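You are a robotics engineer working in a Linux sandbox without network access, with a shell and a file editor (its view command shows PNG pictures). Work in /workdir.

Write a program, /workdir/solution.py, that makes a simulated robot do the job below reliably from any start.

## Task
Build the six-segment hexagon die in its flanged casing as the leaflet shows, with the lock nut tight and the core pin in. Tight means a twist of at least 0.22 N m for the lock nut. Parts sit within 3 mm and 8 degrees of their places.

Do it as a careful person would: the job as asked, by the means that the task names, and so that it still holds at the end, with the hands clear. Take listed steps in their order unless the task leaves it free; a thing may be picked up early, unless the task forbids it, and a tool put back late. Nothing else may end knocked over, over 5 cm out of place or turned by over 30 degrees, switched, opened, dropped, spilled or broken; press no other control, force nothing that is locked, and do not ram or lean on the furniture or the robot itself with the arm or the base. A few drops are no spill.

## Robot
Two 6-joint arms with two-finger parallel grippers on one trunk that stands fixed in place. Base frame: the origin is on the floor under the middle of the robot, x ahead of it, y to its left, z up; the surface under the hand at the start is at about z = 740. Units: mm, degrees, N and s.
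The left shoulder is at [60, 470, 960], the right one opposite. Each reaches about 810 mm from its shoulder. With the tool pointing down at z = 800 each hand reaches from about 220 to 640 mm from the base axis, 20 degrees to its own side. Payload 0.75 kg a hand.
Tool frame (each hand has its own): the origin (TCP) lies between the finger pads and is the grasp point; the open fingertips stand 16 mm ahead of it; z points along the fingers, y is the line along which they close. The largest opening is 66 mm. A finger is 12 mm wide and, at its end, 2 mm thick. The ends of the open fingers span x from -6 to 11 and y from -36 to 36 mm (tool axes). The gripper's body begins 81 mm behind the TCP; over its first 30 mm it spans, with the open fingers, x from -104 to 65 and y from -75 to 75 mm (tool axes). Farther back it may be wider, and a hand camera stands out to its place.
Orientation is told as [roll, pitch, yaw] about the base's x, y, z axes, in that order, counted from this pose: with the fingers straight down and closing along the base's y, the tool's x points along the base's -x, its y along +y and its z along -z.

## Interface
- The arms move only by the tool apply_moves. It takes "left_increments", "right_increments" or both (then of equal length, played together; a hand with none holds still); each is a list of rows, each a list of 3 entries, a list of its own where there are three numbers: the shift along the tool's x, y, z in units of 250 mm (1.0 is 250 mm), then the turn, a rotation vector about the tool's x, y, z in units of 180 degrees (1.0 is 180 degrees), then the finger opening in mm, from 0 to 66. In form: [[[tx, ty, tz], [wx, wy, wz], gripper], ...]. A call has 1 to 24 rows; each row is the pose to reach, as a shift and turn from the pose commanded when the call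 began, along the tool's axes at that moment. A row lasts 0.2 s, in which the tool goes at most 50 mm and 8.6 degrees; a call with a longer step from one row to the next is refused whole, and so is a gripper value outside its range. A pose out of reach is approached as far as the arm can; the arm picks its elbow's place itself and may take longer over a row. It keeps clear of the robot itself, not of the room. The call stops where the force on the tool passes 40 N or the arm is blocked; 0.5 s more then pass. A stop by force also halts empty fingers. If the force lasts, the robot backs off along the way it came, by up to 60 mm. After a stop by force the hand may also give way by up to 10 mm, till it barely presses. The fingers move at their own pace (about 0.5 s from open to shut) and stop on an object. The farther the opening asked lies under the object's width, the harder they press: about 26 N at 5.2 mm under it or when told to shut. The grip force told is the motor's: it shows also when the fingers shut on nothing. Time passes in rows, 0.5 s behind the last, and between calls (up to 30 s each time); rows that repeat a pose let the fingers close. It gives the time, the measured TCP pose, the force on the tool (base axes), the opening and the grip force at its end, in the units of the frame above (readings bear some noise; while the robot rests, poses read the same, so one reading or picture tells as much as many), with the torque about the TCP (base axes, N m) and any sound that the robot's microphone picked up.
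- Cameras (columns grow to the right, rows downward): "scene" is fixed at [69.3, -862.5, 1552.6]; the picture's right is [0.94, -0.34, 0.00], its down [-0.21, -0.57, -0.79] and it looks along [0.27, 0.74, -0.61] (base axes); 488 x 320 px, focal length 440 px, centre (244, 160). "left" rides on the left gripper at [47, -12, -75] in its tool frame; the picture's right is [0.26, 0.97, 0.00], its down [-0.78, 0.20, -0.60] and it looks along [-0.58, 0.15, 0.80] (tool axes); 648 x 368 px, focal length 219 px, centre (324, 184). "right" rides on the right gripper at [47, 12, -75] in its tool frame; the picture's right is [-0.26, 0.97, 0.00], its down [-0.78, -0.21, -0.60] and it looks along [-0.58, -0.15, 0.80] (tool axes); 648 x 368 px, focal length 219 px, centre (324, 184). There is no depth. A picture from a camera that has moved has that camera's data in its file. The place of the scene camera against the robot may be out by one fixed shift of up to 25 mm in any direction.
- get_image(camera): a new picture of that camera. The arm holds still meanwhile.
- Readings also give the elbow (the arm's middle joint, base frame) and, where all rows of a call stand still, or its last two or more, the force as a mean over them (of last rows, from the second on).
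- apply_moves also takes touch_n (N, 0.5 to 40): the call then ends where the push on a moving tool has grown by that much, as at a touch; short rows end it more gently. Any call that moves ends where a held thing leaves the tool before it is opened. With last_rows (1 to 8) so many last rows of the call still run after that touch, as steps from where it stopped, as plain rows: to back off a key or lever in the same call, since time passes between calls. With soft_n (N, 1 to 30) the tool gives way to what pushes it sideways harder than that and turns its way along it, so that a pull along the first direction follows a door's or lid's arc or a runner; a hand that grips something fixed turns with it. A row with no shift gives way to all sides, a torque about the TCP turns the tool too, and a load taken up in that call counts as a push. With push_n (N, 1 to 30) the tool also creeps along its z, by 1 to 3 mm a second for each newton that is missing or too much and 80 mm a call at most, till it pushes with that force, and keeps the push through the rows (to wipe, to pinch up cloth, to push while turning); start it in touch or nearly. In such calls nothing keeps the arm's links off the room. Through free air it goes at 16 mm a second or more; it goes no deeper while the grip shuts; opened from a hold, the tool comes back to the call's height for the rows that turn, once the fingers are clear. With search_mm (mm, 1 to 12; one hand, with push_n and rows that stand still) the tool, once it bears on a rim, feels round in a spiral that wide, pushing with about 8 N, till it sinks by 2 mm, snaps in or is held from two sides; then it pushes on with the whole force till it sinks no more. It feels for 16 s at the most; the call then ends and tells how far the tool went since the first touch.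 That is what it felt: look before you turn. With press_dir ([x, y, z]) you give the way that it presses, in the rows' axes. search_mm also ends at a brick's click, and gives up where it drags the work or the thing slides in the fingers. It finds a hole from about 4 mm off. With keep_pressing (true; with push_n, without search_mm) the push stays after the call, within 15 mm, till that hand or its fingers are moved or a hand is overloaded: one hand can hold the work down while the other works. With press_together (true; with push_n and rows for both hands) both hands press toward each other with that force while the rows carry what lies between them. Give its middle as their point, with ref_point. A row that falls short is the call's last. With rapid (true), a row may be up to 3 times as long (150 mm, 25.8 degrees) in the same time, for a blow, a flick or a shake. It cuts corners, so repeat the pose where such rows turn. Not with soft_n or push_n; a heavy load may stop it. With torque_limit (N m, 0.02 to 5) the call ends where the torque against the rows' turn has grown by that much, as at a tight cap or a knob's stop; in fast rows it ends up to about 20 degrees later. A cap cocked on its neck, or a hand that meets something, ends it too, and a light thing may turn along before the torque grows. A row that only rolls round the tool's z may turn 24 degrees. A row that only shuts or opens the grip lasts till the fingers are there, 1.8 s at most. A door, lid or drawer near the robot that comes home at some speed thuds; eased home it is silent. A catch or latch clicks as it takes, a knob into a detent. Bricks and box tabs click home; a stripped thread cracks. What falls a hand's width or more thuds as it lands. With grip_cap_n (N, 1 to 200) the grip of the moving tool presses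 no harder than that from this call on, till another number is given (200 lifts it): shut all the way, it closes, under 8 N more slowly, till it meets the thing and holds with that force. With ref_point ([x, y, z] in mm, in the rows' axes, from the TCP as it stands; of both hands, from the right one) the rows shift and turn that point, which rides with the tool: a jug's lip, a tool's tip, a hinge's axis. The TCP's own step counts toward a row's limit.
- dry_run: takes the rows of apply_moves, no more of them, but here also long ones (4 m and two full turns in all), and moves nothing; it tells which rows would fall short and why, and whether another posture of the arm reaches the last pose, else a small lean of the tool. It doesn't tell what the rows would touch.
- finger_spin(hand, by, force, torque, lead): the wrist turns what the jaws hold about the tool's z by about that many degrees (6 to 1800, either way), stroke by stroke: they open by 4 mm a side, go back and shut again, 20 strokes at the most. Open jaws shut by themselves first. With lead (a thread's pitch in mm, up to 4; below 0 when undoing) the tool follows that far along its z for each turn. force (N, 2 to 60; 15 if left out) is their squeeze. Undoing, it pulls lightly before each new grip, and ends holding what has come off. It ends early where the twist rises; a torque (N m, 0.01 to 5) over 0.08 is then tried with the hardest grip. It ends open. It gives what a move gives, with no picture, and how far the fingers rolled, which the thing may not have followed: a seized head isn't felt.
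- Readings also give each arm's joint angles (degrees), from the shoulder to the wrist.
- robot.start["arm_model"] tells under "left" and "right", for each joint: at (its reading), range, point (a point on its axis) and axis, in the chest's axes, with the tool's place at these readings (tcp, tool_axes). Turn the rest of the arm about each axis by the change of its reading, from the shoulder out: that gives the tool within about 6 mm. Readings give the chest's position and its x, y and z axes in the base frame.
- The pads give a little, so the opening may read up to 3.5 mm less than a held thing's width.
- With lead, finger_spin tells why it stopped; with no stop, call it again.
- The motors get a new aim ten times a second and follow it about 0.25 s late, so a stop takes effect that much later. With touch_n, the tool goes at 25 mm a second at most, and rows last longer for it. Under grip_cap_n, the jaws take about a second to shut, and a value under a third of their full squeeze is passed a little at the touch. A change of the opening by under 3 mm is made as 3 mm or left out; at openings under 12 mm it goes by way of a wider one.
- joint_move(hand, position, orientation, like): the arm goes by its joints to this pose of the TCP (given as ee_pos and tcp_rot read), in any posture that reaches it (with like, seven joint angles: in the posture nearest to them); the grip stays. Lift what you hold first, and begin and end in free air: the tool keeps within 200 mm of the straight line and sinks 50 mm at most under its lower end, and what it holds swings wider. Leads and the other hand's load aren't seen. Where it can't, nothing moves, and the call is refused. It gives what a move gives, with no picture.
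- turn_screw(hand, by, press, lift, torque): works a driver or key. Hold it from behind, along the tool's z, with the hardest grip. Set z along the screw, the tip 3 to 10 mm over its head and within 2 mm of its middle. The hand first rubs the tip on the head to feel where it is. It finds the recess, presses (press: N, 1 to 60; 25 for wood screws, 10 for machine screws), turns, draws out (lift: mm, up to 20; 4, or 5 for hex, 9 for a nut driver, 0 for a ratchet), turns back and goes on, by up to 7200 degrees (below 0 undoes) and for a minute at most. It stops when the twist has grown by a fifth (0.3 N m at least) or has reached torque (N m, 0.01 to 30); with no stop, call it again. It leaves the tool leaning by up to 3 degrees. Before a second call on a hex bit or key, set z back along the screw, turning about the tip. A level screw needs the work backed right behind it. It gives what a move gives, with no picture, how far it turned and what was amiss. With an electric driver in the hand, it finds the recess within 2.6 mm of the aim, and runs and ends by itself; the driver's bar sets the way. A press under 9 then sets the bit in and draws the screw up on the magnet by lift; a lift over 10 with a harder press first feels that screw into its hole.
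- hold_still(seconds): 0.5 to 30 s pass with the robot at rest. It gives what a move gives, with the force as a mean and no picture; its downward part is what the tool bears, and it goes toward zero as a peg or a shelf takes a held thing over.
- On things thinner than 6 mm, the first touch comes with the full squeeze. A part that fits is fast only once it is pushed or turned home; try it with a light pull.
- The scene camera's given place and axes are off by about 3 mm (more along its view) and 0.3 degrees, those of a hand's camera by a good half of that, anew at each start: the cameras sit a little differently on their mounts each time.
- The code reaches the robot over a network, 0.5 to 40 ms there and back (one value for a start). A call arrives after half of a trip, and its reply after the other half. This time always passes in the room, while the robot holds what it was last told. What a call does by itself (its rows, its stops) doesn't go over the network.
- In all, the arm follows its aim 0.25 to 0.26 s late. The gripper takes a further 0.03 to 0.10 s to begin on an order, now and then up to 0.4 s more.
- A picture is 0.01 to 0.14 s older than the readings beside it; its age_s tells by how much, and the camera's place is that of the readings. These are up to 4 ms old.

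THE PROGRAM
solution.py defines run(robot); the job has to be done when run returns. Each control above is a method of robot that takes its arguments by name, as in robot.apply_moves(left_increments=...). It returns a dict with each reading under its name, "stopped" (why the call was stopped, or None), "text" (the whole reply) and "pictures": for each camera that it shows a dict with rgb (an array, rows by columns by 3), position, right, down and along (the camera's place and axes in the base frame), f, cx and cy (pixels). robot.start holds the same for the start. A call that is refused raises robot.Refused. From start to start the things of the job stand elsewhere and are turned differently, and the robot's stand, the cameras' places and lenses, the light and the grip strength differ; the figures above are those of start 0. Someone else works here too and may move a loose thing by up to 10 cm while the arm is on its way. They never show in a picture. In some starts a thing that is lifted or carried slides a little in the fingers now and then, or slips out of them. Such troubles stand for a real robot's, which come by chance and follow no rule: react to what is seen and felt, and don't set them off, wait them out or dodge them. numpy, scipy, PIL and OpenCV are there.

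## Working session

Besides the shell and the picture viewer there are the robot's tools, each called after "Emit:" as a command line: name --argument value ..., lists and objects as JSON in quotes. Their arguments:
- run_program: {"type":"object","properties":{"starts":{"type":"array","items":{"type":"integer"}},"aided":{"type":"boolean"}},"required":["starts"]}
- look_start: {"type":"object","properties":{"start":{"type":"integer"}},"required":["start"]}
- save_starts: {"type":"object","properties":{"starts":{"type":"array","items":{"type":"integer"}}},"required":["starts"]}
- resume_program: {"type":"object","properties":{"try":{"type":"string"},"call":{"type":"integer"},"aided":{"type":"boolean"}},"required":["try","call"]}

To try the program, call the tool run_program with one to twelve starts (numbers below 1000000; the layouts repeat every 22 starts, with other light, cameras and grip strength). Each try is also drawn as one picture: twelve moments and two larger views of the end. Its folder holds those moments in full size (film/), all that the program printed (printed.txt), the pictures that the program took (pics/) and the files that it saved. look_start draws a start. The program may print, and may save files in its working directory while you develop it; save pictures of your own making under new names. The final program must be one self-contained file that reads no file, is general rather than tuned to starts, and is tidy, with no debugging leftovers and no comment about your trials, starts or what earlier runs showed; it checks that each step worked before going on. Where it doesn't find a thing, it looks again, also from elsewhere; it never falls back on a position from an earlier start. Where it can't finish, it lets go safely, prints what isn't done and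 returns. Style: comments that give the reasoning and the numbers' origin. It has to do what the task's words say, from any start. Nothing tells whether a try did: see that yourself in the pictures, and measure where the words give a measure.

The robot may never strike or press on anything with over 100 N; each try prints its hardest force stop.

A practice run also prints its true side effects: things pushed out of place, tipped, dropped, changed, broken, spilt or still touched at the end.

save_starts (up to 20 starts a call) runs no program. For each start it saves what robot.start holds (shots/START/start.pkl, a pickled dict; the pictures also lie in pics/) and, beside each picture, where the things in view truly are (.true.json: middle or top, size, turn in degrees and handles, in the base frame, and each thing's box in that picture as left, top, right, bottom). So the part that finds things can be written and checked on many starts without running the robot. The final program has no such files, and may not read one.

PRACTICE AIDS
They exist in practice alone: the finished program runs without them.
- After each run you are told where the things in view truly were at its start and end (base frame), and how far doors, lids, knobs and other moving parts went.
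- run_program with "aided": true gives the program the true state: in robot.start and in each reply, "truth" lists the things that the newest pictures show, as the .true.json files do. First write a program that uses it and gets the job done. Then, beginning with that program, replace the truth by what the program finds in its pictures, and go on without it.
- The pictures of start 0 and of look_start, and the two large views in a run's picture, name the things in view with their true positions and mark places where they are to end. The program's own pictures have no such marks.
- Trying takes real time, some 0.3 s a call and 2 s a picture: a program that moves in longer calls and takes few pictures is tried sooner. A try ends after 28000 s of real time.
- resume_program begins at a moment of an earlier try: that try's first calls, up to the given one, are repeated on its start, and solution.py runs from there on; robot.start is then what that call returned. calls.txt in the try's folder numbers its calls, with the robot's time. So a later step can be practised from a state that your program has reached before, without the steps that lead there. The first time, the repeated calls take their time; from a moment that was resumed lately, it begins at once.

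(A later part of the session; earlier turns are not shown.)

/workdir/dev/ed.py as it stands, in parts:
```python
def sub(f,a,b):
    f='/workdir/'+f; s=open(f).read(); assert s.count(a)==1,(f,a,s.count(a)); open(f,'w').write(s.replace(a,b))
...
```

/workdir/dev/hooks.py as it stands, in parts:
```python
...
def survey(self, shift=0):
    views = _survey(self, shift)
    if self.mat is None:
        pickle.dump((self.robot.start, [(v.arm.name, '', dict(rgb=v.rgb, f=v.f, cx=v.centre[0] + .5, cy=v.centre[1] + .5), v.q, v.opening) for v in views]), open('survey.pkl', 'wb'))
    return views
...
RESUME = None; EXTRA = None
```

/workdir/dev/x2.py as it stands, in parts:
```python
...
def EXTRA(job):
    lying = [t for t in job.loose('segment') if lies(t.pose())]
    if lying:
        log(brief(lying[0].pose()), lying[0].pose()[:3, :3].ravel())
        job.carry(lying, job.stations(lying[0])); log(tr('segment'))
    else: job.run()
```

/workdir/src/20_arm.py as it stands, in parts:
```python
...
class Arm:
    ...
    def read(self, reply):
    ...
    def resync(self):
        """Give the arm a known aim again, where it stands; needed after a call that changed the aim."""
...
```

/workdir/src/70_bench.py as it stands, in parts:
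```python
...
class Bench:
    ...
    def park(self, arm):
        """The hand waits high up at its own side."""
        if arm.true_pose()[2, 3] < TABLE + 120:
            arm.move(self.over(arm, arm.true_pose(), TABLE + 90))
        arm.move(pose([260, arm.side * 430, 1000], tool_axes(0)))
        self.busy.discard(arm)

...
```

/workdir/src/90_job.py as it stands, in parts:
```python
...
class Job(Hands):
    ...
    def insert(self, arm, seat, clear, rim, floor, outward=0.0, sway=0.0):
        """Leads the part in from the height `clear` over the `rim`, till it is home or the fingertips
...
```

```bash
cd /workdir && cat src/80_hands.py src/90_job.py
```

```text
# ---------------------------------------------------------------------------- picking and placing

IN_HAND = np.array([.9, .3, 1.2, .6, 1.5, .6])     # the pads fix all but two shifts and one turn
SLIDING = np.array([.4, .15, .8, .3, 1, .3])        # what may change between two pictures
COMFORT, LIMIT = 555, 580           # strains; at full stretch, 606, a joint's play moves the hand by 5 mm


class Hands(Bench):
    """Taking parts up, seeing how they sit in the fingers, and setting them down."""

    def ease(self, arm, T):
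        """How comfortably the arm works at these poses and just above: 0 at best, infinite if it can't."""
        q, strain = arm.readings(T)
        cost = (np.maximum(strain - COMFORT, 0) / 25) ** 2 + np.maximum(np.abs(q[..., 5]) - 60, 0) / 100
        return np.where(np.maximum(strain, arm.readings(raised(T, 35))[1]) < 594, cost, np.inf)

    def plan(self, thing, places, to_build):
        """The best (cost, arm, grip, place) to bring a thing to a place, or None.
        `places` gives, for each arm, poses and their costs."""
        choices, best = grips(thing, to_build), (np.inf,)
        tools = np.array([grip.tool for grip in choices]).reshape(-1, 4, 4)
        for arm in self.arms:
            take = self.ease(arm, thing.pose() @ tools) + [grip.cost + .3 * (arm not in self.busy) for grip in choices]
            poses, costs = places[arm]
            fit = np.flatnonzero(take < np.inf)
            totals = take[fit, None] + self.ease(arm, poses @ tools[fit, None]) + costs
            for i in np.argsort(totals.min(1, initial=np.inf))[:150]:
                grip, T = choices[fit[i]], thing.pose() @ tools[fit[i]]
                if totals[i].min(initial=np.inf) >= best[0]:
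                    break
                gap = min(self.clearance(P, grip.opening, thing) for P in (T, self.stand_off(T)))
                for k in np.argsort(totals[i])[:20 * (gap > 3)]:
                    cost = totals[i, k] + max(12 - gap, 0) / 5
                    if cost < best[0] and (to_build or self.clearance(poses[k] @ grip.tool, grip.opening, thing) > 8):
                        best = cost, arm, grip, poses[k]
        return best if best[0] < np.inf else None

    @staticmethod
    def stand_off(T, distance=38):
        """Before and above a grip, where the camera has the part in full view."""
        return raised(T @ pose([0, 0, -distance * .8]), distance * .2)

    def pick(self, arm, thing, grip):
        """Takes a thing up, after two close looks at it."""
        self.travel(arm, self.stand_off(thing.pose() @ grip.tool))
        arm.fingers(grip.opening)
        for distance in (38, 20):
            arm.settle(self.stand_off(thing.pose() @ grip.tool, distance), 2.5, 2)
            self.behold(arm, thing)
        T = thing.pose() @ grip.tool
        arm.settle(self.stand_off(T, 14), 1.5, 2)
        arm.move(T, 30, free=False)
        if norm(arm.miss(T)[:3]) < 5:       # else a finger has landed on something
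            arm.settle(T, .9, 4)
        if norm(arm.miss(T)[:3]) < 2.5:
            arm.fingers(0)
        # The pads give by 1.5 mm. A lying part may roll till its narrow way is between them.
        if not -3 - 8 * lies(thing.pose()) < arm.opening + 1.5 - grip.width < 3:
            arm.fingers(grip.opening)
            arm.move(self.stand_off(T), 60, free=False)
            raise Trouble("the fingers did not get round the " + thing.kind)
        self.attach(arm, thing, grip)
        arm.move(raised(T, 25), 50)

    def behold(self, arm, thing):
        if not self.confirm([self.look(arm)], thing):
            self.forget(thing)
            raise Trouble("the %s is not where it was" % thing.kind)

    def attach(self, arm, thing, grip):
        """The closing pads centre the part and turn it parallel to them."""
        slip = pose_step(pose(-PAD) @ inverse(arm.true_pose()) @ thing.pose() @ grip.tool @ pose(PAD))
        local = pose(PAD) @ step_pose(slip * [1, 0, 1, 0, 1, 0]) @ pose(-PAD) @ inverse(grip.tool)
        self.scene.put(thing, local, arm, IN_HAND, pose(PAD))
        arm.held, arm.width = thing, arm.opening
        arm.doubt[:, 0, 0] += (SAG * WEIGHTS[thing.kind] / 25) ** 2

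    def check_hold(self, arm):
        if arm.opening < arm.width - 3:
            raise Trouble("the %s has slipped out" % arm.held.kind)

    def fit_held(self, view, sway=10):
        """Finds how the part sits in the fingers now. Many poses along the line of sight look alike,
        so the likeliest counts: no change, or else a slide the way its weight pulls."""
        arm, thing = view.arm, view.arm.held
        self.check_hold(arm)
        down = -view.tool[2, :3] * [1, 0, 1]
        down /= norm(down)
        along, across = grid((-5, -4), (12, 4), .67).reshape(-1, 3).T[:2]
        slides = np.outer(along, down) + np.outer(across, np.cross(down, [0, 1, 0]))
        angles = np.linspace(-2, 2, 21) * sway
        turned = [pose(PAD, about(1, a)) @ pose(-PAD) @ thing.local for a in angles]
        scores = match([view], thing.shape, [view.tool @ T for T in turned], slides @ view.tool[:3, :3].T, -np.inf)
        scores -= np.maximum(.008 * along, -.015 * along) + .02 * np.abs(across) + .06 * np.abs(angles[:, None] / sway)
        k, i = np.unravel_index(scores.argmax(), scores.shape)
        local = pose(slides[i]) @ turned[k]
        if norm(apply(local, thing.shape.hull) - apply(thing.local, thing.shape.hull), axis=1).max() > 2:
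            self.scene.put(thing, local, arm, IN_HAND, pose(PAD))
        else:
            self.scene.loosen(thing, SLIDING, pose(PAD))

    def release(self, arm, parent, spread, play=16):
        """Opens the fingers by `play`; the part stays where it is."""
        thing = arm.held
        T = thing.pose() if parent is None else inverse(parent.pose()) @ thing.pose()
        self.scene.put(thing, T, parent, spread)
        arm.held = None
        arm.doubt[:, 0, 0] += (SAG * WEIGHTS[thing.kind] / 25) ** 2
        arm.fingers(min(arm.opening + 1.5 + play, 66))

    def set_down(self, arm, place):
        """Stands the held part on the table."""
        thing = arm.held

        def tool(height):
            return raised(place, height) @ inverse(thing.local)

        self.travel(arm, tool(15))
        view = self.look(arm)
        self.fit_held(view)
        self.scene.adjust([view], [t for t in self.scene.things if norm(t.middle() - thing.middle()) < 160])
        arm.move(tool(6), 40)
        arm.settle(tool(6), 2, 2)
        for depth in (1.5, 4, 7):       # till the table holds the hand up
            arm.move(tool(-depth), 20, free=False)
            if arm.miss(tool(-depth))[2] < -1.2:
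                break
        self.check_hold(arm)
        arm.move(arm.true_pose(), 20, free=False)
        self.release(arm, None, ON_TABLE)
        T = thing.pose()
        self.scene.put(thing, standing(*T[:2, 3], heading(T[:3, 0])))
        arm.move(self.over(arm, self.stand_off(arm.true_pose()), TABLE), 60)
        self.behold(arm, thing)

    def free_spots(self, thing, room):
        """Points of the mat that have this much room round them."""
        spots = grid((240, -320), (560, 340), 12).reshape(-1, 3) + TABLE * UP
        gap = on_mat(self.mat, spots) + room - thing.shape.radius + 8
        for other in self.scene.things:
            if other is not thing:
                points = apply(other.pose(), other.shape.hull)[:, :2]
                gap = np.minimum(gap, norm(spots[:, None, :2] - points, axis=2).min(1))
                gap[norm((spots - other.middle())[:, :2], axis=1) < .6 * other.shape.radius] = 0
        return spots[gap > room], gap[gap > room] - room

    def strain(self, arm, points, height=55):
        """The arm's strain with the fingers upright over these points."""
        T = np.tile(pose(R=tool_axes(0)), np.shape(points)[:-1] + (1, 1))
        T[..., :3, 3] = points * [1, 1, 0] + (TABLE + height) * UP
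        return np.minimum(arm.readings(T)[1], 606) + np.maximum(norm(T[..., :3, 3] - arm.shoulder, axis=-1) - 630, 0)


# ---------------------------------------------------------------------------- the job

# Each part's place in the casing (height of its foot), in the leaflet's order.
SEATS = {"ejector": HOLE_FLOOR, "segment": POCKET_FLOOR, "ring": BOSS_TOP, "nut": 26.0, "pin": 8.0}
SEATED = np.array([.4, .4, 1, 1, 1, 1.5])


class Job(Hands):
    """The leaflet's steps."""

    @property
    def casing(self):
        return self.scene.of_kind("casing")[0]

    def loose(self, kind):
        return [thing for thing in self.scene.of_kind(kind) if thing.parent is None]

    def built(self, kind):
        return [thing for thing in self.scene.of_kind(kind) if isinstance(thing.parent, Thing)]

    def to_do(self):
        return [kind for kind in SEATS if len(self.built(kind)) < WANTED[kind]]

    def seats(self, kind):
        """The poses in the casing that the next part of this kind may take."""
        if kind != "segment":
            return [pose(SEATS[kind] * UP, about(2, yaw)) for yaw in range(0, 360, SHAPES[kind].period or 20)]
        seats = [pose(SEATS[kind] * UP, about(2, yaw)) @ pose([SEGMENT_SEAT, 0, 0]) for yaw in range(0, 360, 60)]
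        taken = [any(norm((t.local - seat)[:2, 3]) < 6 for t in self.built(kind)) for seat in seats]
        # Next to one that is in, so that only the last goes between two others.
        return [seat for k, seat in enumerate(seats) if not taken[k] and (
            not any(taken) or taken[k - 1] or taken[(k + 1) % 6])]

    def best_plan(self, things, places, to_build):
        """The cheapest (thing, arm, grip, place), or None. Either end of a lying part may become its top."""
        plans = []
        for thing in things:
            T = thing.local
            over = pose(thing.shape.height * UP, about(0, 180))
            for thing.local in [T] + [T @ over] * (lies(T) and thing.kind != "pin"):
                plan = self.plan(thing, places, to_build)
                plans += [(plan[0], thing, thing.local, plan[1:])] if plan else []
            thing.local = T
        if plans:
            _, thing, T, plan = min(plans, key=lambda plan: plan[0])
            if T is not thing.local:
                self.scene.put(thing, T)
            return (thing, *plan)

    def carry(self, things, places):
        """Takes one of these things to one of these places on the table."""
        plan = self.best_plan(things, places, False)
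        if plan is None:
            raise Trouble("no way to take hold of the " + things[0].kind)
        thing, arm, grip, place = plan
        self.pick(arm, thing, grip)
        self.set_down(arm, place)

    def place_casing(self):
        """Step 1. The casing has to stand where an upright hand reaches it, at best both hands."""
        casing = self.casing
        spots, gaps = self.free_spots(casing, 62)
        spots, gaps = np.r_[[casing.local[:3, 3]], spots], np.r_[20, gaps]
        parts = np.array([t.middle() for t in self.scene.things if t.kind in SEATS and t.parent is None])
        strains = np.array([self.strain(arm, spots, 70) for arm in self.arms])
        direct = (strains < LIMIT)[..., None] & np.array([self.strain(arm, parts) < LIMIT for arm in self.arms])[:, None]
        # A part that no hand brings straight to the casing costs a second grip; so does moving the casing.
        cost = (~direct.any(0)).sum(1) + (np.maximum(strains - COMFORT, 0) * direct.any(2)).max(0) / 15
        cost += np.maximum(15 - gaps, 0) / 15 + 20 * (np.arange(len(spots)) > 0) + 100 * (strains.min(0) > LIMIT)
        if cost.argmin() == 0:
            return True
        places = [(cost[i] - cost.min(), standing(*spots[i, :2], yaw))
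                  for i in np.argsort(cost)[:25] if i and cost[i] < cost[0] for yaw in range(0, 360, 30)]
        raise SystemError('casing move not written')

    def stations(self, thing):
        """For each arm, the places and their costs to stand a part where a hand that reaches the
        casing can take it upright: with room round it, and well inside the mat."""
        spots, gaps = self.free_spots(thing, thing.shape.radius + 14)
        takers = [arm for arm in self.arms if self.strain(arm, self.casing.middle(), 70) < LIMIT + 8] or self.arms
        strain = np.min([self.strain(arm, spots) for arm in takers], axis=0)
        cost = np.maximum(strain - COMFORT + 10, 0) / 12 + np.maximum(25 - gaps, 0) / 15 + 100 * (strain > LIMIT)
        cost += np.maximum(70 - on_mat(self.mat, spots), 0) / 30 + norm(spots - thing.middle(), axis=1) / 300
        places, yaws = {}, np.arange(0, 360, 20)
        for arm in self.arms:
            own = cost + np.maximum(self.strain(arm, spots) - COMFORT, 0) / 40
            best = []
            for i in np.argsort(own):
                if own[i] < 100 and len(best) < 10 and all(norm(spots[i] - spots[k]) > 20 for k in best):
                    best.append(i)
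            poses = np.array([standing(*spots[i, :2], yaw) for i in best for yaw in yaws]).reshape(-1, 4, 4)
            places[arm] = poses, np.repeat(own[best], len(yaws))
        return places

    def tool_for(self, arm, seat, height, outward=0.0):
        """The tool's pose that holds the part over its seat, with its foot at this height in the casing."""
        T = self.casing.pose() @ seat @ pose([outward, 0, height - seat[2, 3]]) @ inverse(arm.held.local)
        if arm.held.shape.period == 0:      # a round part's own turn is of no account
            axis = self.casing.pose() @ pose(height * UP)
            T = axis @ pose(R=about(2, wrap(arm.yaw - heading(T[:3, 1])))) @ inverse(axis) @ T
        return T

    def sight(self, arm):
        """One picture gives both the part in the fingers and the casing, so the arm's errors drop out."""
        view, casing = self.look(arm), self.casing
        if arm.held:
            self.fit_held(view)
        self.scene.loosen(casing, [.5, .5, 0, 0, 0, .7])
        for thing in self.scene.things:
            if thing.parent is casing:
                self.scene.loosen(thing, SEATED / 2)
        self.scene.adjust([view], [t for t in self.scene.things if norm(t.middle() - casing.middle()) < 130])
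        return view

    def sink(self, arm, T, sway=0.0):
        """Lowers the part to T. Where it lands on a rim, it is rubbed round lightly till it drops in."""
        arm.move(T, 15, free=False)
        for radius in (1.0, 1.8, 2.6):
            self.check_hold(arm)
            short = -arm.miss(T)[2]
            if short < 2:
                return True
            light = raised(T, max(short - 4, 0))
            turns = np.arange(1, 15) * 2 * np.pi / 12
            path = [pose(radius * np.array([np.cos(a), np.sin(a), 0])) @ light @ pose(R=about(2, sway * np.sin(2.5 * a)))
                    for a in turns] + [light, T]
            joints = [arm.joints_for(P) for P in path]
            arm.follow([q for q in joints if q is not None], free=False)
        return -arm.miss(T)[2] < 2

    def insert(self, arm, seat, clear, rim, floor, outward=0.0, sway=0.0):
        """Leads the part in from the height `clear` over the `rim`, till it is home or the fingertips
        are down at `floor`."""
        arm.yaw = heading((self.casing.pose() @ seat @ inverse(arm.held.local))[:3, 1])
        self.travel(arm, self.tool_for(arm, seat, clear + 10, outward))
        for _ in range(4):
            self.sight(arm)
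            arm.move(self.tool_for(arm, seat, clear + 4, outward), 30)
            self.sight(arm)
            tip = apply(inverse(arm.held.local), FINGER[:2])[:, 2].min()
            end = max(seat[2, 3] + 1, floor - tip)
            if outward:
                arm.settle(self.tool_for(arm, seat, clear + 4, outward), 1.5)
                arm.move(self.tool_for(arm, seat, rim + 3, outward), 30, free=False)
                arm.move(self.tool_for(arm, seat, rim + 3, -.5), 15, free=False)
            else:
                arm.settle(self.tool_for(arm, seat, rim + 3), .7, 4)
            if self.sink(arm, self.tool_for(arm, seat, max(end, rim - 6)), sway) and (
                    end >= rim - 6 or self.sink(arm, self.tool_for(arm, seat, end), sway)):
                return
            arm.move(self.tool_for(arm, seat, rim + 3), 20, free=False)
            arm.move(self.tool_for(arm, seat, clear + 8, outward), 30, free=False)
        raise Trouble("the %s does not go in" % arm.held.kind)

    def let_go(self, arm, seat, play):
        thing = arm.held
        self.release(arm, self.casing, SEATED, play)
        self.scene.put(thing, seat, self.casing, SEATED)
        arm.move(raised(arm.true_pose(), 22), 40, free=False)
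        arm.fingers(max(arm.grip, 45))
        self.sight(arm)

    def build(self, kind):
        """Builds in a part of this kind, or else brings one to where that can be done from."""
        seats = np.array([self.casing.pose() @ seat for seat in self.seats(kind)])
        things = sorted(self.loose(kind), key=lambda t: norm(t.middle() - self.casing.middle()))
        plan = self.best_plan(things, dict.fromkeys(self.arms, (seats, np.zeros(len(seats)))), True)
        if plan is None:
            return self.carry(things, self.stations(things[0]))
        thing, arm, grip, place = plan
        seat = inverse(self.casing.pose()) @ place
        self.pick(arm, thing, grip)
        if kind == "ejector":
            self.insert(arm, seat, BOSS_TOP - 8, POCKET_FLOOR, BOSS_TOP + 2, sway=3)
            self.let_go(arm, seat, 8)
        elif kind == "segment":
            self.insert(arm, seat, 50, BOSS_TOP, 50.8, outward=7, sway=2)
            self.let_go(arm, seat, 5)
        elif kind == "ring":
            self.insert(arm, seat, 50, 50, BOSS_TOP + 2, sway=3)
            self.let_go(arm, seat, 12)
        elif kind == "nut":
            self.insert(arm, seat @ pose(12 * UP), 50, 50, 0)
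            self.screw(arm, seat)
        else:
            self.insert(arm, seat, 54, 46, 56)
            self.let_go(arm, seat, 12)

    def screw(self, arm, seat):
        raise NotImplementedError

    def free_hands(self):
        """After a trouble, a part that is still held is stood on the table; one that is gone is noted."""
        for arm in self.arms:
            thing = arm.held
            if thing:
                arm.move(self.over(arm, arm.true_pose(), self.tops(thing.middle(), thing.middle(), 30)), 40, free=False)
                if arm.opening < arm.width - 3:
                    self.forget(thing)
                    arm.held = None
                    continue
                self.fit_held(self.look(arm))
                places, costs = self.stations(thing)[arm]
                costs = costs + self.ease(arm, places @ inverse(thing.local))
                for k in np.argsort(costs)[:np.isfinite(costs).sum()]:
                    if self.clearance(places[k] @ inverse(thing.local), min(round(arm.width) + 18, 66), thing) > 8:
                        self.set_down(arm, places[k])
                        break

    def run(self):
        self.get_bearings()
        troubles = []
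        while len(troubles) < 25 and troubles[-3:] != troubles[-1:] * 3 or not troubles:
            try:
                self.free_hands()
                if self.missing():
                    self.seek()
                elif not self.to_do():
                    break
                elif self.built("ejector") or self.place_casing():
                    self.build(self.to_do()[0])
            except Trouble as trouble:
                troubles.append(str(trouble) + str(self.arms[0].q) + str(self.arms[1].q))
                print("Trying again:", trouble)


def run(robot):
    Job(robot).run()
```

```bash
cd /workdir && cat dev/hooks.py dev/x2.py dev/build.sh dev/lg.sh dev/ed.py dev/lib.py dev/an11.py dev/ov.py dev/layouts.py; ls runs | tr '\n' ' '; ls shots | tr '\n' ' '
```

```text
# ======================= dev hooks
import pickle, os, time, traceback, functools
np.set_printoptions(precision=1, suppress=True, linewidth=200, floatmode='fixed')
class Dev: calls = 0; n = 0; depth = 0; out = None; job = None; t0 = time.time()
def log(*a):
    print('%4d %4.0fs' % (Dev.calls, Dev.clock), ' ' * Dev.depth, *a, file=Dev.out, flush=True)
Dev.clock = 0
class Spy:
    def __init__(s, r): s.r = r; s.start = r.start; s.Refused = r.Refused
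    def __getattr__(s, k):
        f = getattr(s.r, k)
        def g(**kw):
            Dev.calls += 1
            rep = f(**kw)
            Dev.clock = rep.get('clock', Dev.clock); Dev.truth = rep.get('truth')
            if rep.get('stopped') or k in ('finger_spin',) or any(w in rep['text'] for w in ('thud', 'click', 'crack', 'short by', 'sound')): log('!!', k, ' | '.join(l for l in rep['text'].split('\n') if not l.startswith(('left_', 'right_', 'chest', 'clock')))[:500])
            return rep
        return g
def brief(x):
    if isinstance(x, Arm): return x.name
    if isinstance(x, Thing): return '%s@%s' % (x.kind, x.middle())
    if isinstance(x, Grip): return 'grip(lean %d w %.0f)' % (x.lean, x.width)
    if isinstance(x, np.ndarray) and x.shape == (4, 4): return '%s y%.0f' % (x[:3, 3], heading(x[:3, 0]))
    if isinstance(x, (tuple, list)): return '(' + ','.join(brief(y) for y in x[:3]) + ')'
    if isinstance(x, View): return 'v%d' % x.no
    if callable(x) or isinstance(x, dict): return ""
    if isinstance(x, float): return '%.2f' % x
    return str(x)
def traced(cls, name, after=None):
    f = getattr(cls, name)
    @functools.wraps(f)
    def g(self, *a, **k):
        log('>', name, *[brief(x) for x in a]); Dev.depth += 1
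        try: r = f(self, *a, **k)
        except Trouble as e: log('TROUBLE', e); raise
        finally: Dev.depth -= 1
        if r is not None or after: log('<', name, brief(r), after(self, *a) if after else '')
        return r
    setattr(cls, name, g)
_look = Bench.look
def look(self, arm):
    v = _look(self, arm); Dev.n += 1; v.no = Dev.n; return v
Bench.look = look
_adjust = Scene.adjust
def adjust(self, views, things, *a):
    before = [(t.local.copy()) for t in things]; tool = [v.tool.copy() for v in views]
    _adjust(self, views, things, *a)
    if len(views) > 3 and len(things) < 3: return
    msg = ' '.join('%s %.2f d%.1f' % (t.kind[:3] + ('*' if isinstance(t.parent, Arm) else ''), self.support(views, t), norm(apply(t.local, t.shape.hull) - apply(b, t.shape.hull), axis=1).max()) for t, b in zip(things, before) if self.support(views, t) > 0 or t.parent)
    log('adj v%d' % views[-1].no, 'tool', pose_step(inverse(tool[-1]) @ views[-1].tool), msg)
    if len(views) <= 3:
        for v in views:
            if v.arm.held: log('   held', pose_step(pose(-PAD) @ v.arm.held.local @ pose(R=np.diag([1, -1, -1]))), 'open %.1f' % v.opening)
            if getattr(Dev, 'truth', None) and (v.arm.held or any(isinstance(t.parent, Thing) for t in things)):
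                tr = Dev.truth['things'] if isinstance(Dev.truth, dict) else Dev.truth
                c = [t for t in tr if t['name'] == 'flanged casing']
                if c:
                    off = self.of_kind('casing')[0].middle() - c[0]['centre']; msg = ''
                    for t in things:
                        if t.parent is not None and t.kind != 'casing':
                            k = [u for u in tr if u['name'].endswith(t.kind)]
                            if k: u = min(k, key=lambda u: norm(u['centre'] + off - t.middle(v))); msg += ' %s z%d t%d%s' % (t.kind[:3], u['centre'][2], u['tilt'], (t.middle(v) - off - u['centre']))
                    log('   truth', msg)
            pickle.dump(dict(rgb=v.rgb, f=v.f, c=v.centre, T=v.T, tool=v.tool, opening=v.opening, mount=v.arm.mount, things=[(t.kind, t.pose(v), type(t.parent).__name__) for t in self.things]), open('v%03d.pkl' % v.no, 'wb'))
Scene.adjust = adjust
_move = Arm.move
def move(self, T, speed=200., free=True):
    d = norm(self.miss(T)[:3]); _move(self, T, speed, free)
    if speed < 100: log('mv %.0f%s miss' % (d, '' if free else ' c'), self.miss(T), 'F', np.array(self.reply[self.name + '_wrist_force']))
Arm.move = move
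_fingers = Arm.fingers
def fingers(self, o):
    _fingers(self, o); log('fingers %.0f -> %.1f' % (o, self.opening), self.reply[self.name + '_grasp_force'])
Arm.fingers = fingers
for n in 'survey inspect seek confirm'.split(): traced(Bench, n)
for n in 'pick set_down'.split(): traced(Hands, n)
for n in 'place_casing carry build insert let_go screw'.split(): traced(Job, n)
traced(Job, 'sink', lambda s, arm, T, *a: arm.miss(T))
_survey = Bench.survey
def survey(self, shift=0):
    views = _survey(self, shift)
    if self.mat is None:
        pickle.dump((self.robot.start, [(v.arm.name, '', dict(rgb=v.rgb, f=v.f, cx=v.centre[0] + .5, cy=v.centre[1] + .5), v.q, v.opening) for v in views]), open('survey.pkl', 'wb'))
    return views
Bench.survey = survey
def tr(name):
    t = Dev.truth['things'] if isinstance(Dev.truth, dict) else Dev.truth
    return [(*map(int, u['centre']), int(u['yaw']), u['tilt']) for u in t or [] if u['name'].endswith(name)]
def checkpoint(job):
    for a in job.arms: a.robot = None; a.reply = {k: v for k, v in a.reply.items() if k != 'pictures'}
    r = job.robot; job.robot = None; sh = [t.shape for t in job.scene.things]
    state = dict(arms=[{k: v for k, v in a.__dict__.items() if k != 'held'} for a in job.arms], cov=job.scene.cov, busy=[a.name for a in job.busy], n=Dev.n, calls=Dev.calls,
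                 things=[(t.kind, t.local, t.index, t.parent is not None) for t in job.scene.things], rest={k: v for k, v in job.__dict__.items() if k not in ('arms', 'scene', 'busy', 'robot')})
    pickle.dump(state, open('cp%d.pkl' % Dev.calls, 'wb')); log('CHECKPOINT', Dev.calls, 'slack', *['%.2f' % x for a in job.arms for x in a.slack])
    job.robot = r
    for a in job.arms: a.robot = r
def restore(robot, path):
    st = pickle.load(open(os.path.join('/workdir', path), 'rb')); job = Job.__new__(Job); job.__dict__.update(st['rest']); job.robot = robot; job.arms = []
    for d in st['arms']:
        a = Arm.__new__(Arm); a.__dict__.update(d); a.robot = robot; a.held = None; job.arms.append(a)
    job.scene = Scene(job.arms); job.scene.cov = st['cov']; job.busy = {a for a in job.arms if a.name in st['busy']}
    for k, l, i, p in st['things']:
        t = Thing(k, l, p); t.index = i; job.scene.things.append(t)
    for t in job.scene.things: t.parent = job.casing if t.parent else None
    Dev.n = st['n']; Dev.calls = st['calls']
    return job
_build = Job.build
def build(self, kind):
    checkpoint(self); return _build(self, kind)
Job.build = build
_pc = Job.place_casing
def pc(self):
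    if not any(a.held for a in self.arms): checkpoint(self)
    log('things', *[brief(t) for t in self.scene.things]); return _pc(self)
Job.place_casing = pc
def run(robot):
    Dev.out = open('log.txt', 'w'); robot = Spy(robot)
    try:
        if RESUME: job = restore(robot, min(RESUME.split(','), key=lambda p: abs(max(a['reply']['clock'] for a in pickle.load(open('/workdir/' + p, 'rb'))['arms']) - robot.start['clock']))); job.get_bearings = lambda: None
        else: job = Job(robot)
        Dev.job = job
        (EXTRA or Job.run)(job)
    except Exception as e:
        log(traceback.format_exc()); print('EXC', repr(e))
    print('calls', Dev.calls, 'real %.0f' % (time.time() - Dev.t0))
RESUME = None; EXTRA = None
def state(self, arm, tag):
    r = arm.reply; T = arm.true_pose()
    log(tag, 'F', np.array(r[arm.name + '_wrist_force']), 'M', r[arm.name + '_torque'], 'roll %.1f' % arm.q[5], 'at', T[:3, 3] - self.casing.pose()[:3, 3], 'tilt', T[:2, 2] / RAD, 'open', arm.opening)
def rolls(self, arm, step, n, **k):
    rep = self.robot.apply_moves(**{arm.name + '_increments': [[[0, 0, 0], [0, 0, min(i + 1, n) * step / 180], float(arm.grip)] for i in range(n + 2)]}, **k); arm.read(rep)
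    log('TEXT', ' | '.join(l for l in rep['text'].split('\n') if not l.startswith(('left', 'right', 'chest', 'clock')))[:400]); return rep
def screw(self, arm, seat):
    state(self, arm, 'start'); log(arm.errors[16:22])
    arm.move(self.tool_for(arm, seat, 30), 15, free=False); state(self, arm, 'down')
    nut = arm.held; self.scene.put(nut, pose(32 * UP), self.casing, SEATED); arm.held = None
    tight = False
    for i in range(9):
        if not tight:
            rep = rolls(self, arm, 12, int((115 - arm.q[5]) / 12), push_n=8, torque_limit=.15); state(self, arm, 'stroke')
            tight = bool(rep['stopped'])
        else:
            for j in range(7):
                rolls(self, arm, 2, 2, push_n=25, keep_pressing=True); state(self, arm, 'step'); self.look(arm); log(tr('lock nut'), tr('casing'))
            tight = 2
        rep = self.robot.apply_moves(**{arm.name + '_increments': [[[0, 0, 0], [0, 0, 0], 66.]] * 4}); arm.read(rep); arm.grip = 66; state(self, arm, 'opened')
        arm.resync(); state(self, arm, 'synced')
        self.scene.loosen(self.casing, [2, 2, 0, 0, 0, 4]); self.scene.loosen(nut, [0, 0, 1.5, 0, 0, 0]); self.sight(arm); log(tr('lock nut'), tr('casing'), 'est', nut.local[2, 3], brief(self.casing.pose()))
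        if tight == 2: break
        T = pose(self.casing.pose()[:3, 3] + (nut.local[2, 3] + 29) * UP, tool_axes(0)); T = T @ pose(R=about(2, (-30 if tight else -115) - arm.readings(T)[0][5]))
        arm.move(T, 60); arm.settle(T, 1, 3); arm.fingers(0); state(self, arm, 'closed')
    raise SystemError('end')
Job.screw = screw
def EXTRA(job):
    lying = [t for t in job.loose('segment') if lies(t.pose())]
    if lying:
        log(brief(lying[0].pose()), lying[0].pose()[:3, :3].ravel())
        job.carry(lying, job.stations(lying[0])); log(tr('segment'))
    else: job.run()
#!/bin/bash
# build.sh [checkpoint] [extra file]
cd /workdir; cat src/*.py dev/hooks.py > solution.py
[ -n "$1" ] && [ "$1" != - ] && echo "RESUME='$1'" >> solution.py
[ -n "$2" ] && cat $2 >> solution.py
python3 -m py_compile solution.py
#!/bin/bash
# lg.sh RUN [from call] [to call] [grep -v pattern]: compact log
f=$(ls -d /workdir/runs/$1*|head -1)/log.txt
awk -v a=${2:-0} -v b=${3:-99999} '($1+0>=a && $1+0<=b) || $1!~/^[0-9]+$/' $f | grep -v -E -e "${4:-confirm|fingers|mv [0-9]* miss|CHECKP}" -e '^ *[~^]+ *$' | sed -e 's/  */ /g' -e 's/\[ /[/g' -e 's/^ \([0-9]*\) [0-9]*s/\1/' | cut -c1-${W:-160}
def sub(f,a,b):
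    f='/workdir/'+f; s=open(f).read(); assert s.count(a)==1,(f,a,s.count(a)); open(f,'w').write(s.replace(a,b))
def between(f,a,b,new):
    f='/workdir/'+f; s=open(f).read(); i=s.index(a); j=s.index(b,i) if b else len(s); open(f,'w').write(s[:i]+new+s[j:])
import sys,pickle,json,glob,time; sys.path.insert(0,'/workdir/dev')
for _f in sorted(glob.glob('/workdir/src/*.py')): exec(compile(open(_f).read(),_f,'exec'))
from mont import montage
np.set_printoptions(precision=2,suppress=True,linewidth=220,floatmode='fixed',sign=' ')
NAMES={'flanged casing':'casing','hex ejector':'ejector','carbide segment':'segment','clamp ring':'ring','lock nut':'nut','core pin':'pin','pin block':'block'}
def truth(s):
    out={}
    for f in glob.glob(f'/workdir/shots/{s%22}/pics/*.true.json'):
        for t in json.load(open(f))['things']: out[(t['name'],*t['centre'])]=t
    return [(NAMES.get(t['name'],t['name']),np.array(t['centre']),t['yaw'],t['tilt']) for t in out.values()]
def survey(s):
    st,LOG=pickle.load(open(glob.glob(f'/workdir/runs/*_start{s}/survey.pkl')[0],'rb'))
    class R: start=st
    arms={n:Arm(R,n) for n in ('left','right')}; views=[]
    for n,tag,pic,q,o in LOG:
        arms[n].q=q; arms[n].opening=o; views.append(View(arms[n],pic))
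    return R,list(arms.values()),views
def ortho(v,im=None,box=(150,800,-550,600),sc=1.5,z=740):
    X,Y=np.meshgrid(np.arange(box[1],box[0],-sc),np.arange(box[3],box[2],-sc),indexing='ij'); P=np.stack([X,Y,X*0+z],-1)
    return (v.rgb[:,:,::-1] if im is None else im)[v.spot(P)],v.sees(P)
import types
def loadview(f):
    d=pickle.load(open(f,'rb')); v=View.__new__(View); v.f=d['f']; v.centre=d['c']; v.T=d['T']; v.tool=d['tool']; v.opening=d['opening']; v.arm=types.SimpleNamespace(mount=d['mount']); v.take(d['rgb']); v.cover(); v.things=d['things']; return v
# offline plan test from a checkpoint
exec(open('/workdir/dev/lib.py').read()); exec(open('/workdir/dev/hooks.py').read()); Dev.out=sys.stdout
def offline(p):
    job=restore(None,p); return job
if __name__=='__main__':
  for p in sys.argv[1:]:
    job=offline(p)
    def pick(self,arm,thing,grip): print('  pick',brief(arm),brief(thing),brief(grip),arm.readings(thing.pose()@grip.tool)[1]); Dev.grip=grip
    def sd(self,arm,place): print('  place',brief(place),arm.readings(place@Dev.grip.tool)[1]); raise SystemError
    def ins(self,arm,seat,*a,**k): print('  seat',brief(seat),arm.readings(self.casing.pose()@seat@Dev.grip.tool)[1]); raise SystemError
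    Job.pick=pick; Job.set_down=sd; Job.insert=ins
    for kind in job.to_do():
        t=time.time()
        try: _build(job,kind)
        except (SystemError,Trouble) as e: Dev.depth=0; print(kind,e,'%.1fs'%(time.time()-t))
# ov.py RUN zoom half v1 v2 ... : overlays of fitted edges, centred on the things near the tool
exec(open('/workdir/dev/lib.py').read())
run=glob.glob('/workdir/runs/%s*'%sys.argv[1])[0]; z=float(sys.argv[2]); ims=[]
box=[int(x) for x in sys.argv[3].split(',')]; plain=False
for n in sys.argv[4:]:
    plain=n.endswith('p'); n=int(n.rstrip('p'))
    d=pickle.load(open('%s/v%03d.pkl'%(run,n),'rb')); im=d['rgb'][box[1]:box[3],box[0]:box[2],::-1]
    im=(255*(im/255.)**.7).astype(np.uint8); im=cv2.resize(im,None,fx=z,fy=z,interpolation=cv2.INTER_CUBIC)
    for k,T,par in d['things']*(not plain):
        C=inverse(d['T'])@T; p,_=SHAPES[k].edges(inverse(C)[:3,3]); p=apply(C,p)
        for k2,T2,_ in d['things']:
            if T2 is not T and norm(T2[:3,3]-T[:3,3])<100 and len(p): B=inverse(T2)@d['T']; p=p[~SHAPES[k2].hides(apply(B,p),B[:3,3])]
        p=p[p[:,2]>20]; px=((p[:,:2]/p[:,2:]*d['f']+d['c'])-box[:2]+.5)*z-.5
        for u in px:
            if abs(u).max()<5000: cv2.circle(im,(int(round(u[0])),int(round(u[1]))),1 if z>3 else 0,{'Arm':(0,0,255),'Thing':(255,0,255)}.get(par,(255,80,0)),-1)
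    cv2.putText(im,str(n),(3,14),0,.5,(0,255,255),1); ims.append(im)
cv2.imwrite('/workdir/v/a.png',montage(ims,max(1,min(len(ims),1500//ims[0].shape[1]))))
import pickle, json, numpy as np
for s in range(22):
    st=pickle.load(open(f'shots/{s}/start.pkl','rb'))
    t=json.load(open(f'shots/{s}/pics/000_scene.true.json'))['things']
    print(s,'cam',st['pictures']['scene']['position'],st['pictures']['scene']['f'],st['pictures']['left']['f'],st['pictures']['left']['rgb'].shape,'L',st['left_ee_pos'],'R',st['right_ee_pos'], st['chest position'])
    print('   ','; '.join(f"{x['name'].split()[-1]} {int(x['centre'][0])},{int(x['centre'][1])},{int(x['foot_top_z'][0])} y{int(x['yaw'])}"+(f" T{x['tilt']}" if x['tilt'] else '') for x in t))
002_start1 004_start0 005_start0 006_start14 006_start36 007_start0 007_start1 007_start10 007_start2 007_start3 007_start4 007_start5 007_start6 007_start7 007_start8 007_start9 008_start1 008_start6 009_start1 010_start1 011_start0 012_start0 012_start2 012_start4 013_start6 014_start0 014_start11 014_start18 014_start21 015_start18 016_start0 0 1 10 11 12 13 14 15 16 17 18 19 2 20 21 3 4 5 6 7 8 9 
```

```bash
cd /workdir && python3 dev/layouts.py | grep -v cam | cut -c1-330 | cat -n
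```

```text
     1	    casing 333,-122,740 y169; ejector 540,58,740 y121; segment 384,-45,740 y35; segment 460,226,740 y-21; segment 518,276,740 y130; segment 551,22,740 y65; segment 336,-6,740 y-152; segment 453,38,740 y98; ring 400,194,740 y-173; pin 556,-133,746 y-100; nut 428,-212,740 y102; block 559,-112,740 y-100; punch 510,421,748 y-90; dis
     2	    casing 300,-90,740 y-22; ejector 465,-338,740 y-146; segment 386,-155,740 y-82; segment 270,152,740 y65; segment 381,140,740 y-172; segment 473,167,740 y-91; segment 616,-126,740 y-23; segment 395,93,740 y77; ring 259,-248,740 y107; pin 490,-199,746 y-93; nut 416,7,740 y113; block 491,-178,740 y-93
     3	    casing 509,43,740 y-76; ejector 467,-167,740 y-66; segment 353,124,740 y9; segment 454,192,740 y100; segment 429,82,740 y-157; segment 530,163,740 y133; segment 434,-11,740 y137; ring 603,-162,740 y72; pin 611,-87,746 y-91; nut 470,-108,740 y-1; punch 560,471,748 y-90; block 611,-66,740 y-91; punch 560,515,747 y-90; disc 440
     4	    casing 466,270,740 y159; ejector 464,-76,740 y-7; segment 402,65,740 y76; segment 447,90,740 y114; segment 442,46,740 y-82; segment 496,434,740 y15; segment 444,130,740 y-168; segment 616,167,740 y72; ring 373,-44,740 y-4; pin 575,-97,746 y-75; nut 525,125,740 y79; punch 560,521,748 y-90; disc 440,575,740 y-75; block 569,-76
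     5	    casing 412,99,740 y22; ejector 348,7,740 y42; segment 467,-3,740 y7; segment 475,-81,740 y-70; segment 493,271,740 y162; segment 501,-35,740 y-105; segment 555,141,740 y90; segment 528,28,740 y-94; ring 423,274,740 y-134; pin 631,-103,746 y-105; nut 314,-89,740 y128; punch 560,471,748 y-90; disc 440,525,740 y-75; nut 335,550
     6	    casing 496,108,740 y79; ejector 624,-37,740 y75; segment 598,193,740 y-144; segment 285,338,740 y173; segment 438,259,740 y-152; segment 362,78,740 y-140; segment 406,47,740 y173; segment 427,149,740 y81; ring 548,-6,740 y-27; pin 631,-116,746 y-84; nut 369,-141,740 y0; punch 560,471,748 y-90; punch 560,515,747 y-90; disc 44
     7	    casing 518,20,740 y-167; ejector 365,-138,737 y-37 T90; segment 326,-163,740 y144; segment 596,5,740 y25; segment 440,28,740 y-91; segment 377,42,740 y-31; segment 324,-17,740 y127; segment 271,-88,740 y-128; ring 382,-91,740 y-67; pin 537,-162,746 y-53; nut 395,-209,740 y95; block 525,-145,740 y-53
     8	    casing 455,-133,740 y-119; ejector 486,4,740 y109; segment 555,-4,740 y-150; segment 647,92,740 y164; segment 293,6,740 y-162; segment 350,144,740 y61; segment 604,-122,740 y-11; segment 550,36,740 y-136; ring 393,1,740 y-148; pin 566,-267,746 y-81; nut 357,-234,740 y-99; block 563,-246,740 y-81
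     9	    casing 513,59,740 y161; ejector 332,-240,740 y27; segment 306,189,740 y-144; segment 388,233,740 y166; segment 338,29,740 y-75; segment 431,-33,740 y-102; segment 421,26,740 y-14; segment 396,146,740 y38; ring 566,193,740 y107; pin 565,-152,746 y-114; nut 368,-129,740 y-177; block 574,-133,740 y-114; disc 390,475,740 y-75; n
    10	    casing 323,59,740 y94; ejector 641,28,740 y-46; segment 558,292,740 y176; segment 523,-160,740 y18; segment 430,-151,740 y139; segment 402,196,740 y-176; segment 415,-38,740 y36; segment 489,124,740 y-101; ring 364,-260,740 y79; pin 601,-202,746 y-106; nut 526,-29,740 y43; block 607,-182,740 y-106; leaflet 775,-38,740 y-89; 
    11	    casing 447,75,740 y-90; ejector 587,0,740 y132; segment 613,305,740 y47; segment 296,285,740 y-110; segment 453,304,740 y-131; segment 552,-8,740 y159; segment 605,128,740 y-114; segment 551,170,740 y10; ring 346,106,740 y77; pin 646,-62,746 y-94; nut 443,-45,740 y-111; punch 560,471,748 y-90; disc 440,525,740 y-75; nut 335,
    12	    casing 394,50,740 y128; ejector 297,41,740 y-173; segment 582,-94,740 y146; segment 352,252,740 y-17; segment 527,181,740 y-130; segment 386,-80,740 y-137; segment 306,-3,740 y80; segment 338,-52,740 y-52; ring 274,-151,740 y30; pin 519,-128,746 y-70; nut 420,-171,740 y90; block 512,-109,740 y-70; punch 510,371,748 y-90; lea
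    13	    casing 476,84,740 y105; ejector 306,-341,740 y-75; segment 608,-94,740 y86; segment 505,-30,740 y-38; segment 296,92,740 y-151; segment 443,-147,740 y29; segment 580,-39,740 y-128; segment 397,-9,740 y-178; ring 422,-248,740 y23; pin 573,-320,746 y-79; nut 363,-108,740 y-126; nut 335,350,740 y-90; disc 440,325,740 y-75; punc
    14	    casing 376,-107,740 y31; ejector 343,50,740 y-62; segment 467,-48,740 y-179; segment 317,-197,740 y94; segment 339,133,740 y113; segment 422,79,740 y97; segment 565,-210,740 y-16; segment 266,49,740 y83; ring 419,-296,740 y64; pin 497,-279,746 y-95; nut 570,-82,740 y84; block 499,-258,740 y-95; punch 510,321,748 y-90; disc 3
    15	    casing 392,-17,740 y-106; ejector 579,118,740 y-124; segment 423,141,740 y-93; segment 382,305,740 y-94; segment 366,173,740 y-121; segment 512,80,740 y-78; segment 281,131,740 y161; segment 569,65,740 y53; ring 285,55,740 y61; pin 593,-55,746 y-94; nut 418,-137,740 y112; punch 510,421,748 y-90; disc 390,475,740 y-75; punch 
    16	    casing 521,161,740 y-122; ejector 396,-159,740 y54; segment 454,67,740 y73; segment 424,115,740 y-82; segment 374,-20,740 y-29; segment 406,456,740 y21; segment 287,189,740 y-142; segment 338,116,740 y-155; ring 262,-52,740 y-33; pin 525,-38,746 y-112; nut 354,-88,740 y-62; block 533,-19,740 y-112; punch 510,521,748 y-90; pu
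    17	    casing 429,288,740 y163; ejector 587,121,740 y-18; segment 381,-66,740 y173; segment 475,87,740 y135; segment 560,216,740 y35; segment 386,177,740 y69; segment 637,215,740 y111; segment 472,127,740 y39; ring 361,-176,740 y-162; pin 472,-86,746 y-109; nut 577,25,740 y-75; block 479,-66,740 y-109; punch 610,421,748 y-90; nut 3
    18	    casing 571,202,740 y-163; ejector 617,-125,740 y-71; segment 420,258,740 y49; segment 355,-75,740 y-32; segment 460,96,740 y170; segment 525,-112,740 y-82; segment 355,24,740 y-159; segment 446,325,740 y-153; ring 366,90,740 y-28; pin 450,-104,746 y-54; nut 528,51,740 y-114; block 438,-87,740 y-54; punch 560,471,748 y-90; di
    19	    casing 382,262,740 y47; ejector 557,120,740 y-24; segment 444,181,740 y-68; segment 278,-25,740 y65; segment 333,-35,740 y124; segment 361,100,740 y107; segment 326,178,740 y-174; segment 377,57,740 y-98; ring 562,48,740 y-80; pin 400,-155,746 y-78; nut 436,-6,740 y176; block 395,-134,740 y-78; punch 510,421,748 y-90; punch 
    20	    casing 414,-105,740 y-73; ejector 520,-121,740 y88; segment 307,158,740 y118; segment 560,69,740 y105; segment 489,86,740 y-91; segment 528,-65,740 y-32; segment 491,-7,740 y-161; segment 627,-189,740 y10; ring 523,215,740 y147; pin 522,-236,746 y-97; nut 401,-215,740 y113; block 525,-215,740 y-97
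    21	    casing 308,-172,740 y-98; ejector 399,-67,740 y-76; segment 443,-111,740 y-149; segment 513,-102,740 y136; segment 426,264,740 y18; segment 493,-188,740 y134; segment 472,93,740 y-81; segment 385,-22,740 y-147; ring 400,60,740 y129; pin 581,-256,746 y-97; nut 538,8,740 y-110; block 584,-235,740 y-97; punch 560,371,748 y-90; 
    22	    casing 316,-193,740 y-117; ejector 282,-105,740 y0; segment 531,87,740 y55; segment 480,293,740 y-67; segment 393,111,740 y-35; segment 410,159,740 y59; segment 453,244,740 y-85; segment 413,272,740 y29; ring 353,9,740 y83; pin 562,-160,746 y-66; nut 427,-154,740 y59; block 553,-141,740 y-66; punch 510,421,748 y-90
```

View /workdir/start0/pics/000_scene.png

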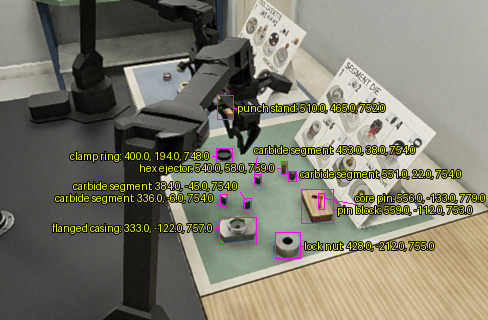

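```bash
cd /workdir && python3 - <<'E'
import sys; sys.path.insert(0,'dev')
from ed import *
sub('dev/hooks.py',"('arms', 'scene', 'busy', 'robot')","('arms', 'scene', 'busy', 'robot', 'get_bearings')")
sub('dev/hooks.py',"if RESUME: job = restore","if RESUME and robot.start['clock'] > 1: job = restore")
s=open('dev/x2.py').read()
s=s.replace("def EXTRA(job):\n","def EXTRA(job):\n    if job.mat is None:\n        for arm in job.arms: arm.resync(); job.park(arm)\n        job.survey(); return\n")
open('dev/x2.py','w').write(s)
E
dev/build.sh runs/014_start18/cp274.pkl,runs/014_start0/cp230.pkl dev/x2.py; ls runs/*/survey.pkl | tr '\n' ' '
```

```text
runs/007_start0/survey.pkl runs/007_start1/survey.pkl runs/007_start10/survey.pkl runs/007_start2/survey.pkl runs/007_start3/survey.pkl runs/007_start4/survey.pkl runs/007_start5/survey.pkl runs/007_start6/survey.pkl runs/007_start7/survey.pkl runs/007_start8/survey.pkl runs/007_start9/survey.pkl 
```

Emit:
resume_program --try "014_start18" --call 274 --aided true

```text
start 18: the program ran to its end; ended at 747 s after 192 calls; force stops 0; side effects: none; picture: runs/017_start18/film.png
truly, at the start (base frame, mm): flanged casing middle [382.0, 262.0, 757.0], turned 47.0 degrees; hex ejector middle [557.0, 120.0, 759.0], turned -24.0 degrees; carbide segment middle [444.0, 181.0, 754.0], turned -68.0 degrees; carbide segment middle [278.0, -25.0, 754.0], turned 65.0 degrees; carbide segment middle [333.0, -35.0, 754.0], turned 124.0 degrees; carbide segment middle [361.0, 100.0, 754.0], turned 107.0 degrees; carbide segment middle [326.0, 178.0, 754.0], turned -174.0 degrees; carbide segment middle [377.0, 57.0, 754.0], turned -98.0 degrees; clamp ring middle [562.0, 48.0, 748.0], turned -80.0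 degrees; core pin middle [400.0, -155.0, 779.0], turned -78.0 degrees; lock nut middle [436.0, -6.0, 755.0], turned 176.0 degrees; pin block middle [395.0, -134.0, 753.0], turned -78.0 degrees; blue piercing punch middle [510.0, 421.0, 779.0], turned -90.0 degrees; yellow hexagon punch middle [510.0, 465.0, 778.0], turned -90.0 degrees; keeper disc middle [390.0, 475.0, 748.0], turned -75.0 degrees; punch stand middle [510.0, 465.0, 752.0], turned -90.0 degrees
truly, at the end (base frame, mm): flanged casing middle [385.0, 260.0, 757.0], turned 32.0 degrees; hex ejector middle [385.0, 260.0, 767.0], turned -28.0 degrees; carbide segment middle [385.0, 247.0, 776.0], turned -88.0 degrees; carbide segment middle [384.0, 272.0, 776.0], turned 92.0 degrees; carbide segment middle [395.0, 266.0, 776.0], turned 33.0 degrees; carbide segment middle [396.0, 254.0, 776.0], turned -28.0 degrees; carbide segment middle [374.0, 253.0, 776.0], turned -148.0 degrees; carbide segment middle [373.0, 266.0, 776.0], turned 152.0 degrees; core pin middle [400.0, -155.0, 779.0], turned -78.0 degrees; lock nut middle [385.0, 260.0, 781.0], turned -172.0 degrees; blue piercing punch middle [510.0, 421.0, 779.0], turned -90.0 degrees; keeper disc middle [390.0, 475.0, 748.0], turned -75.0 degrees; yellow hexagon punch middle [510.0, 465.0, 778.0], turned -90.0 degrees; punch stand middle [510.0, 465.0, 752.0], turned -90.0 degrees; red upsetting punch middle [510.0, 509.0, 779.0], turned -90.0 degrees; pin block middle [395.0, -134.0, 753.0], turned -78.0 degrees
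Trying again: the nut is not where it was
Trying again: the nut is not where it was
Trying again: the nut is not where it was
EXC SystemError('end')
calls 466 real 394
```

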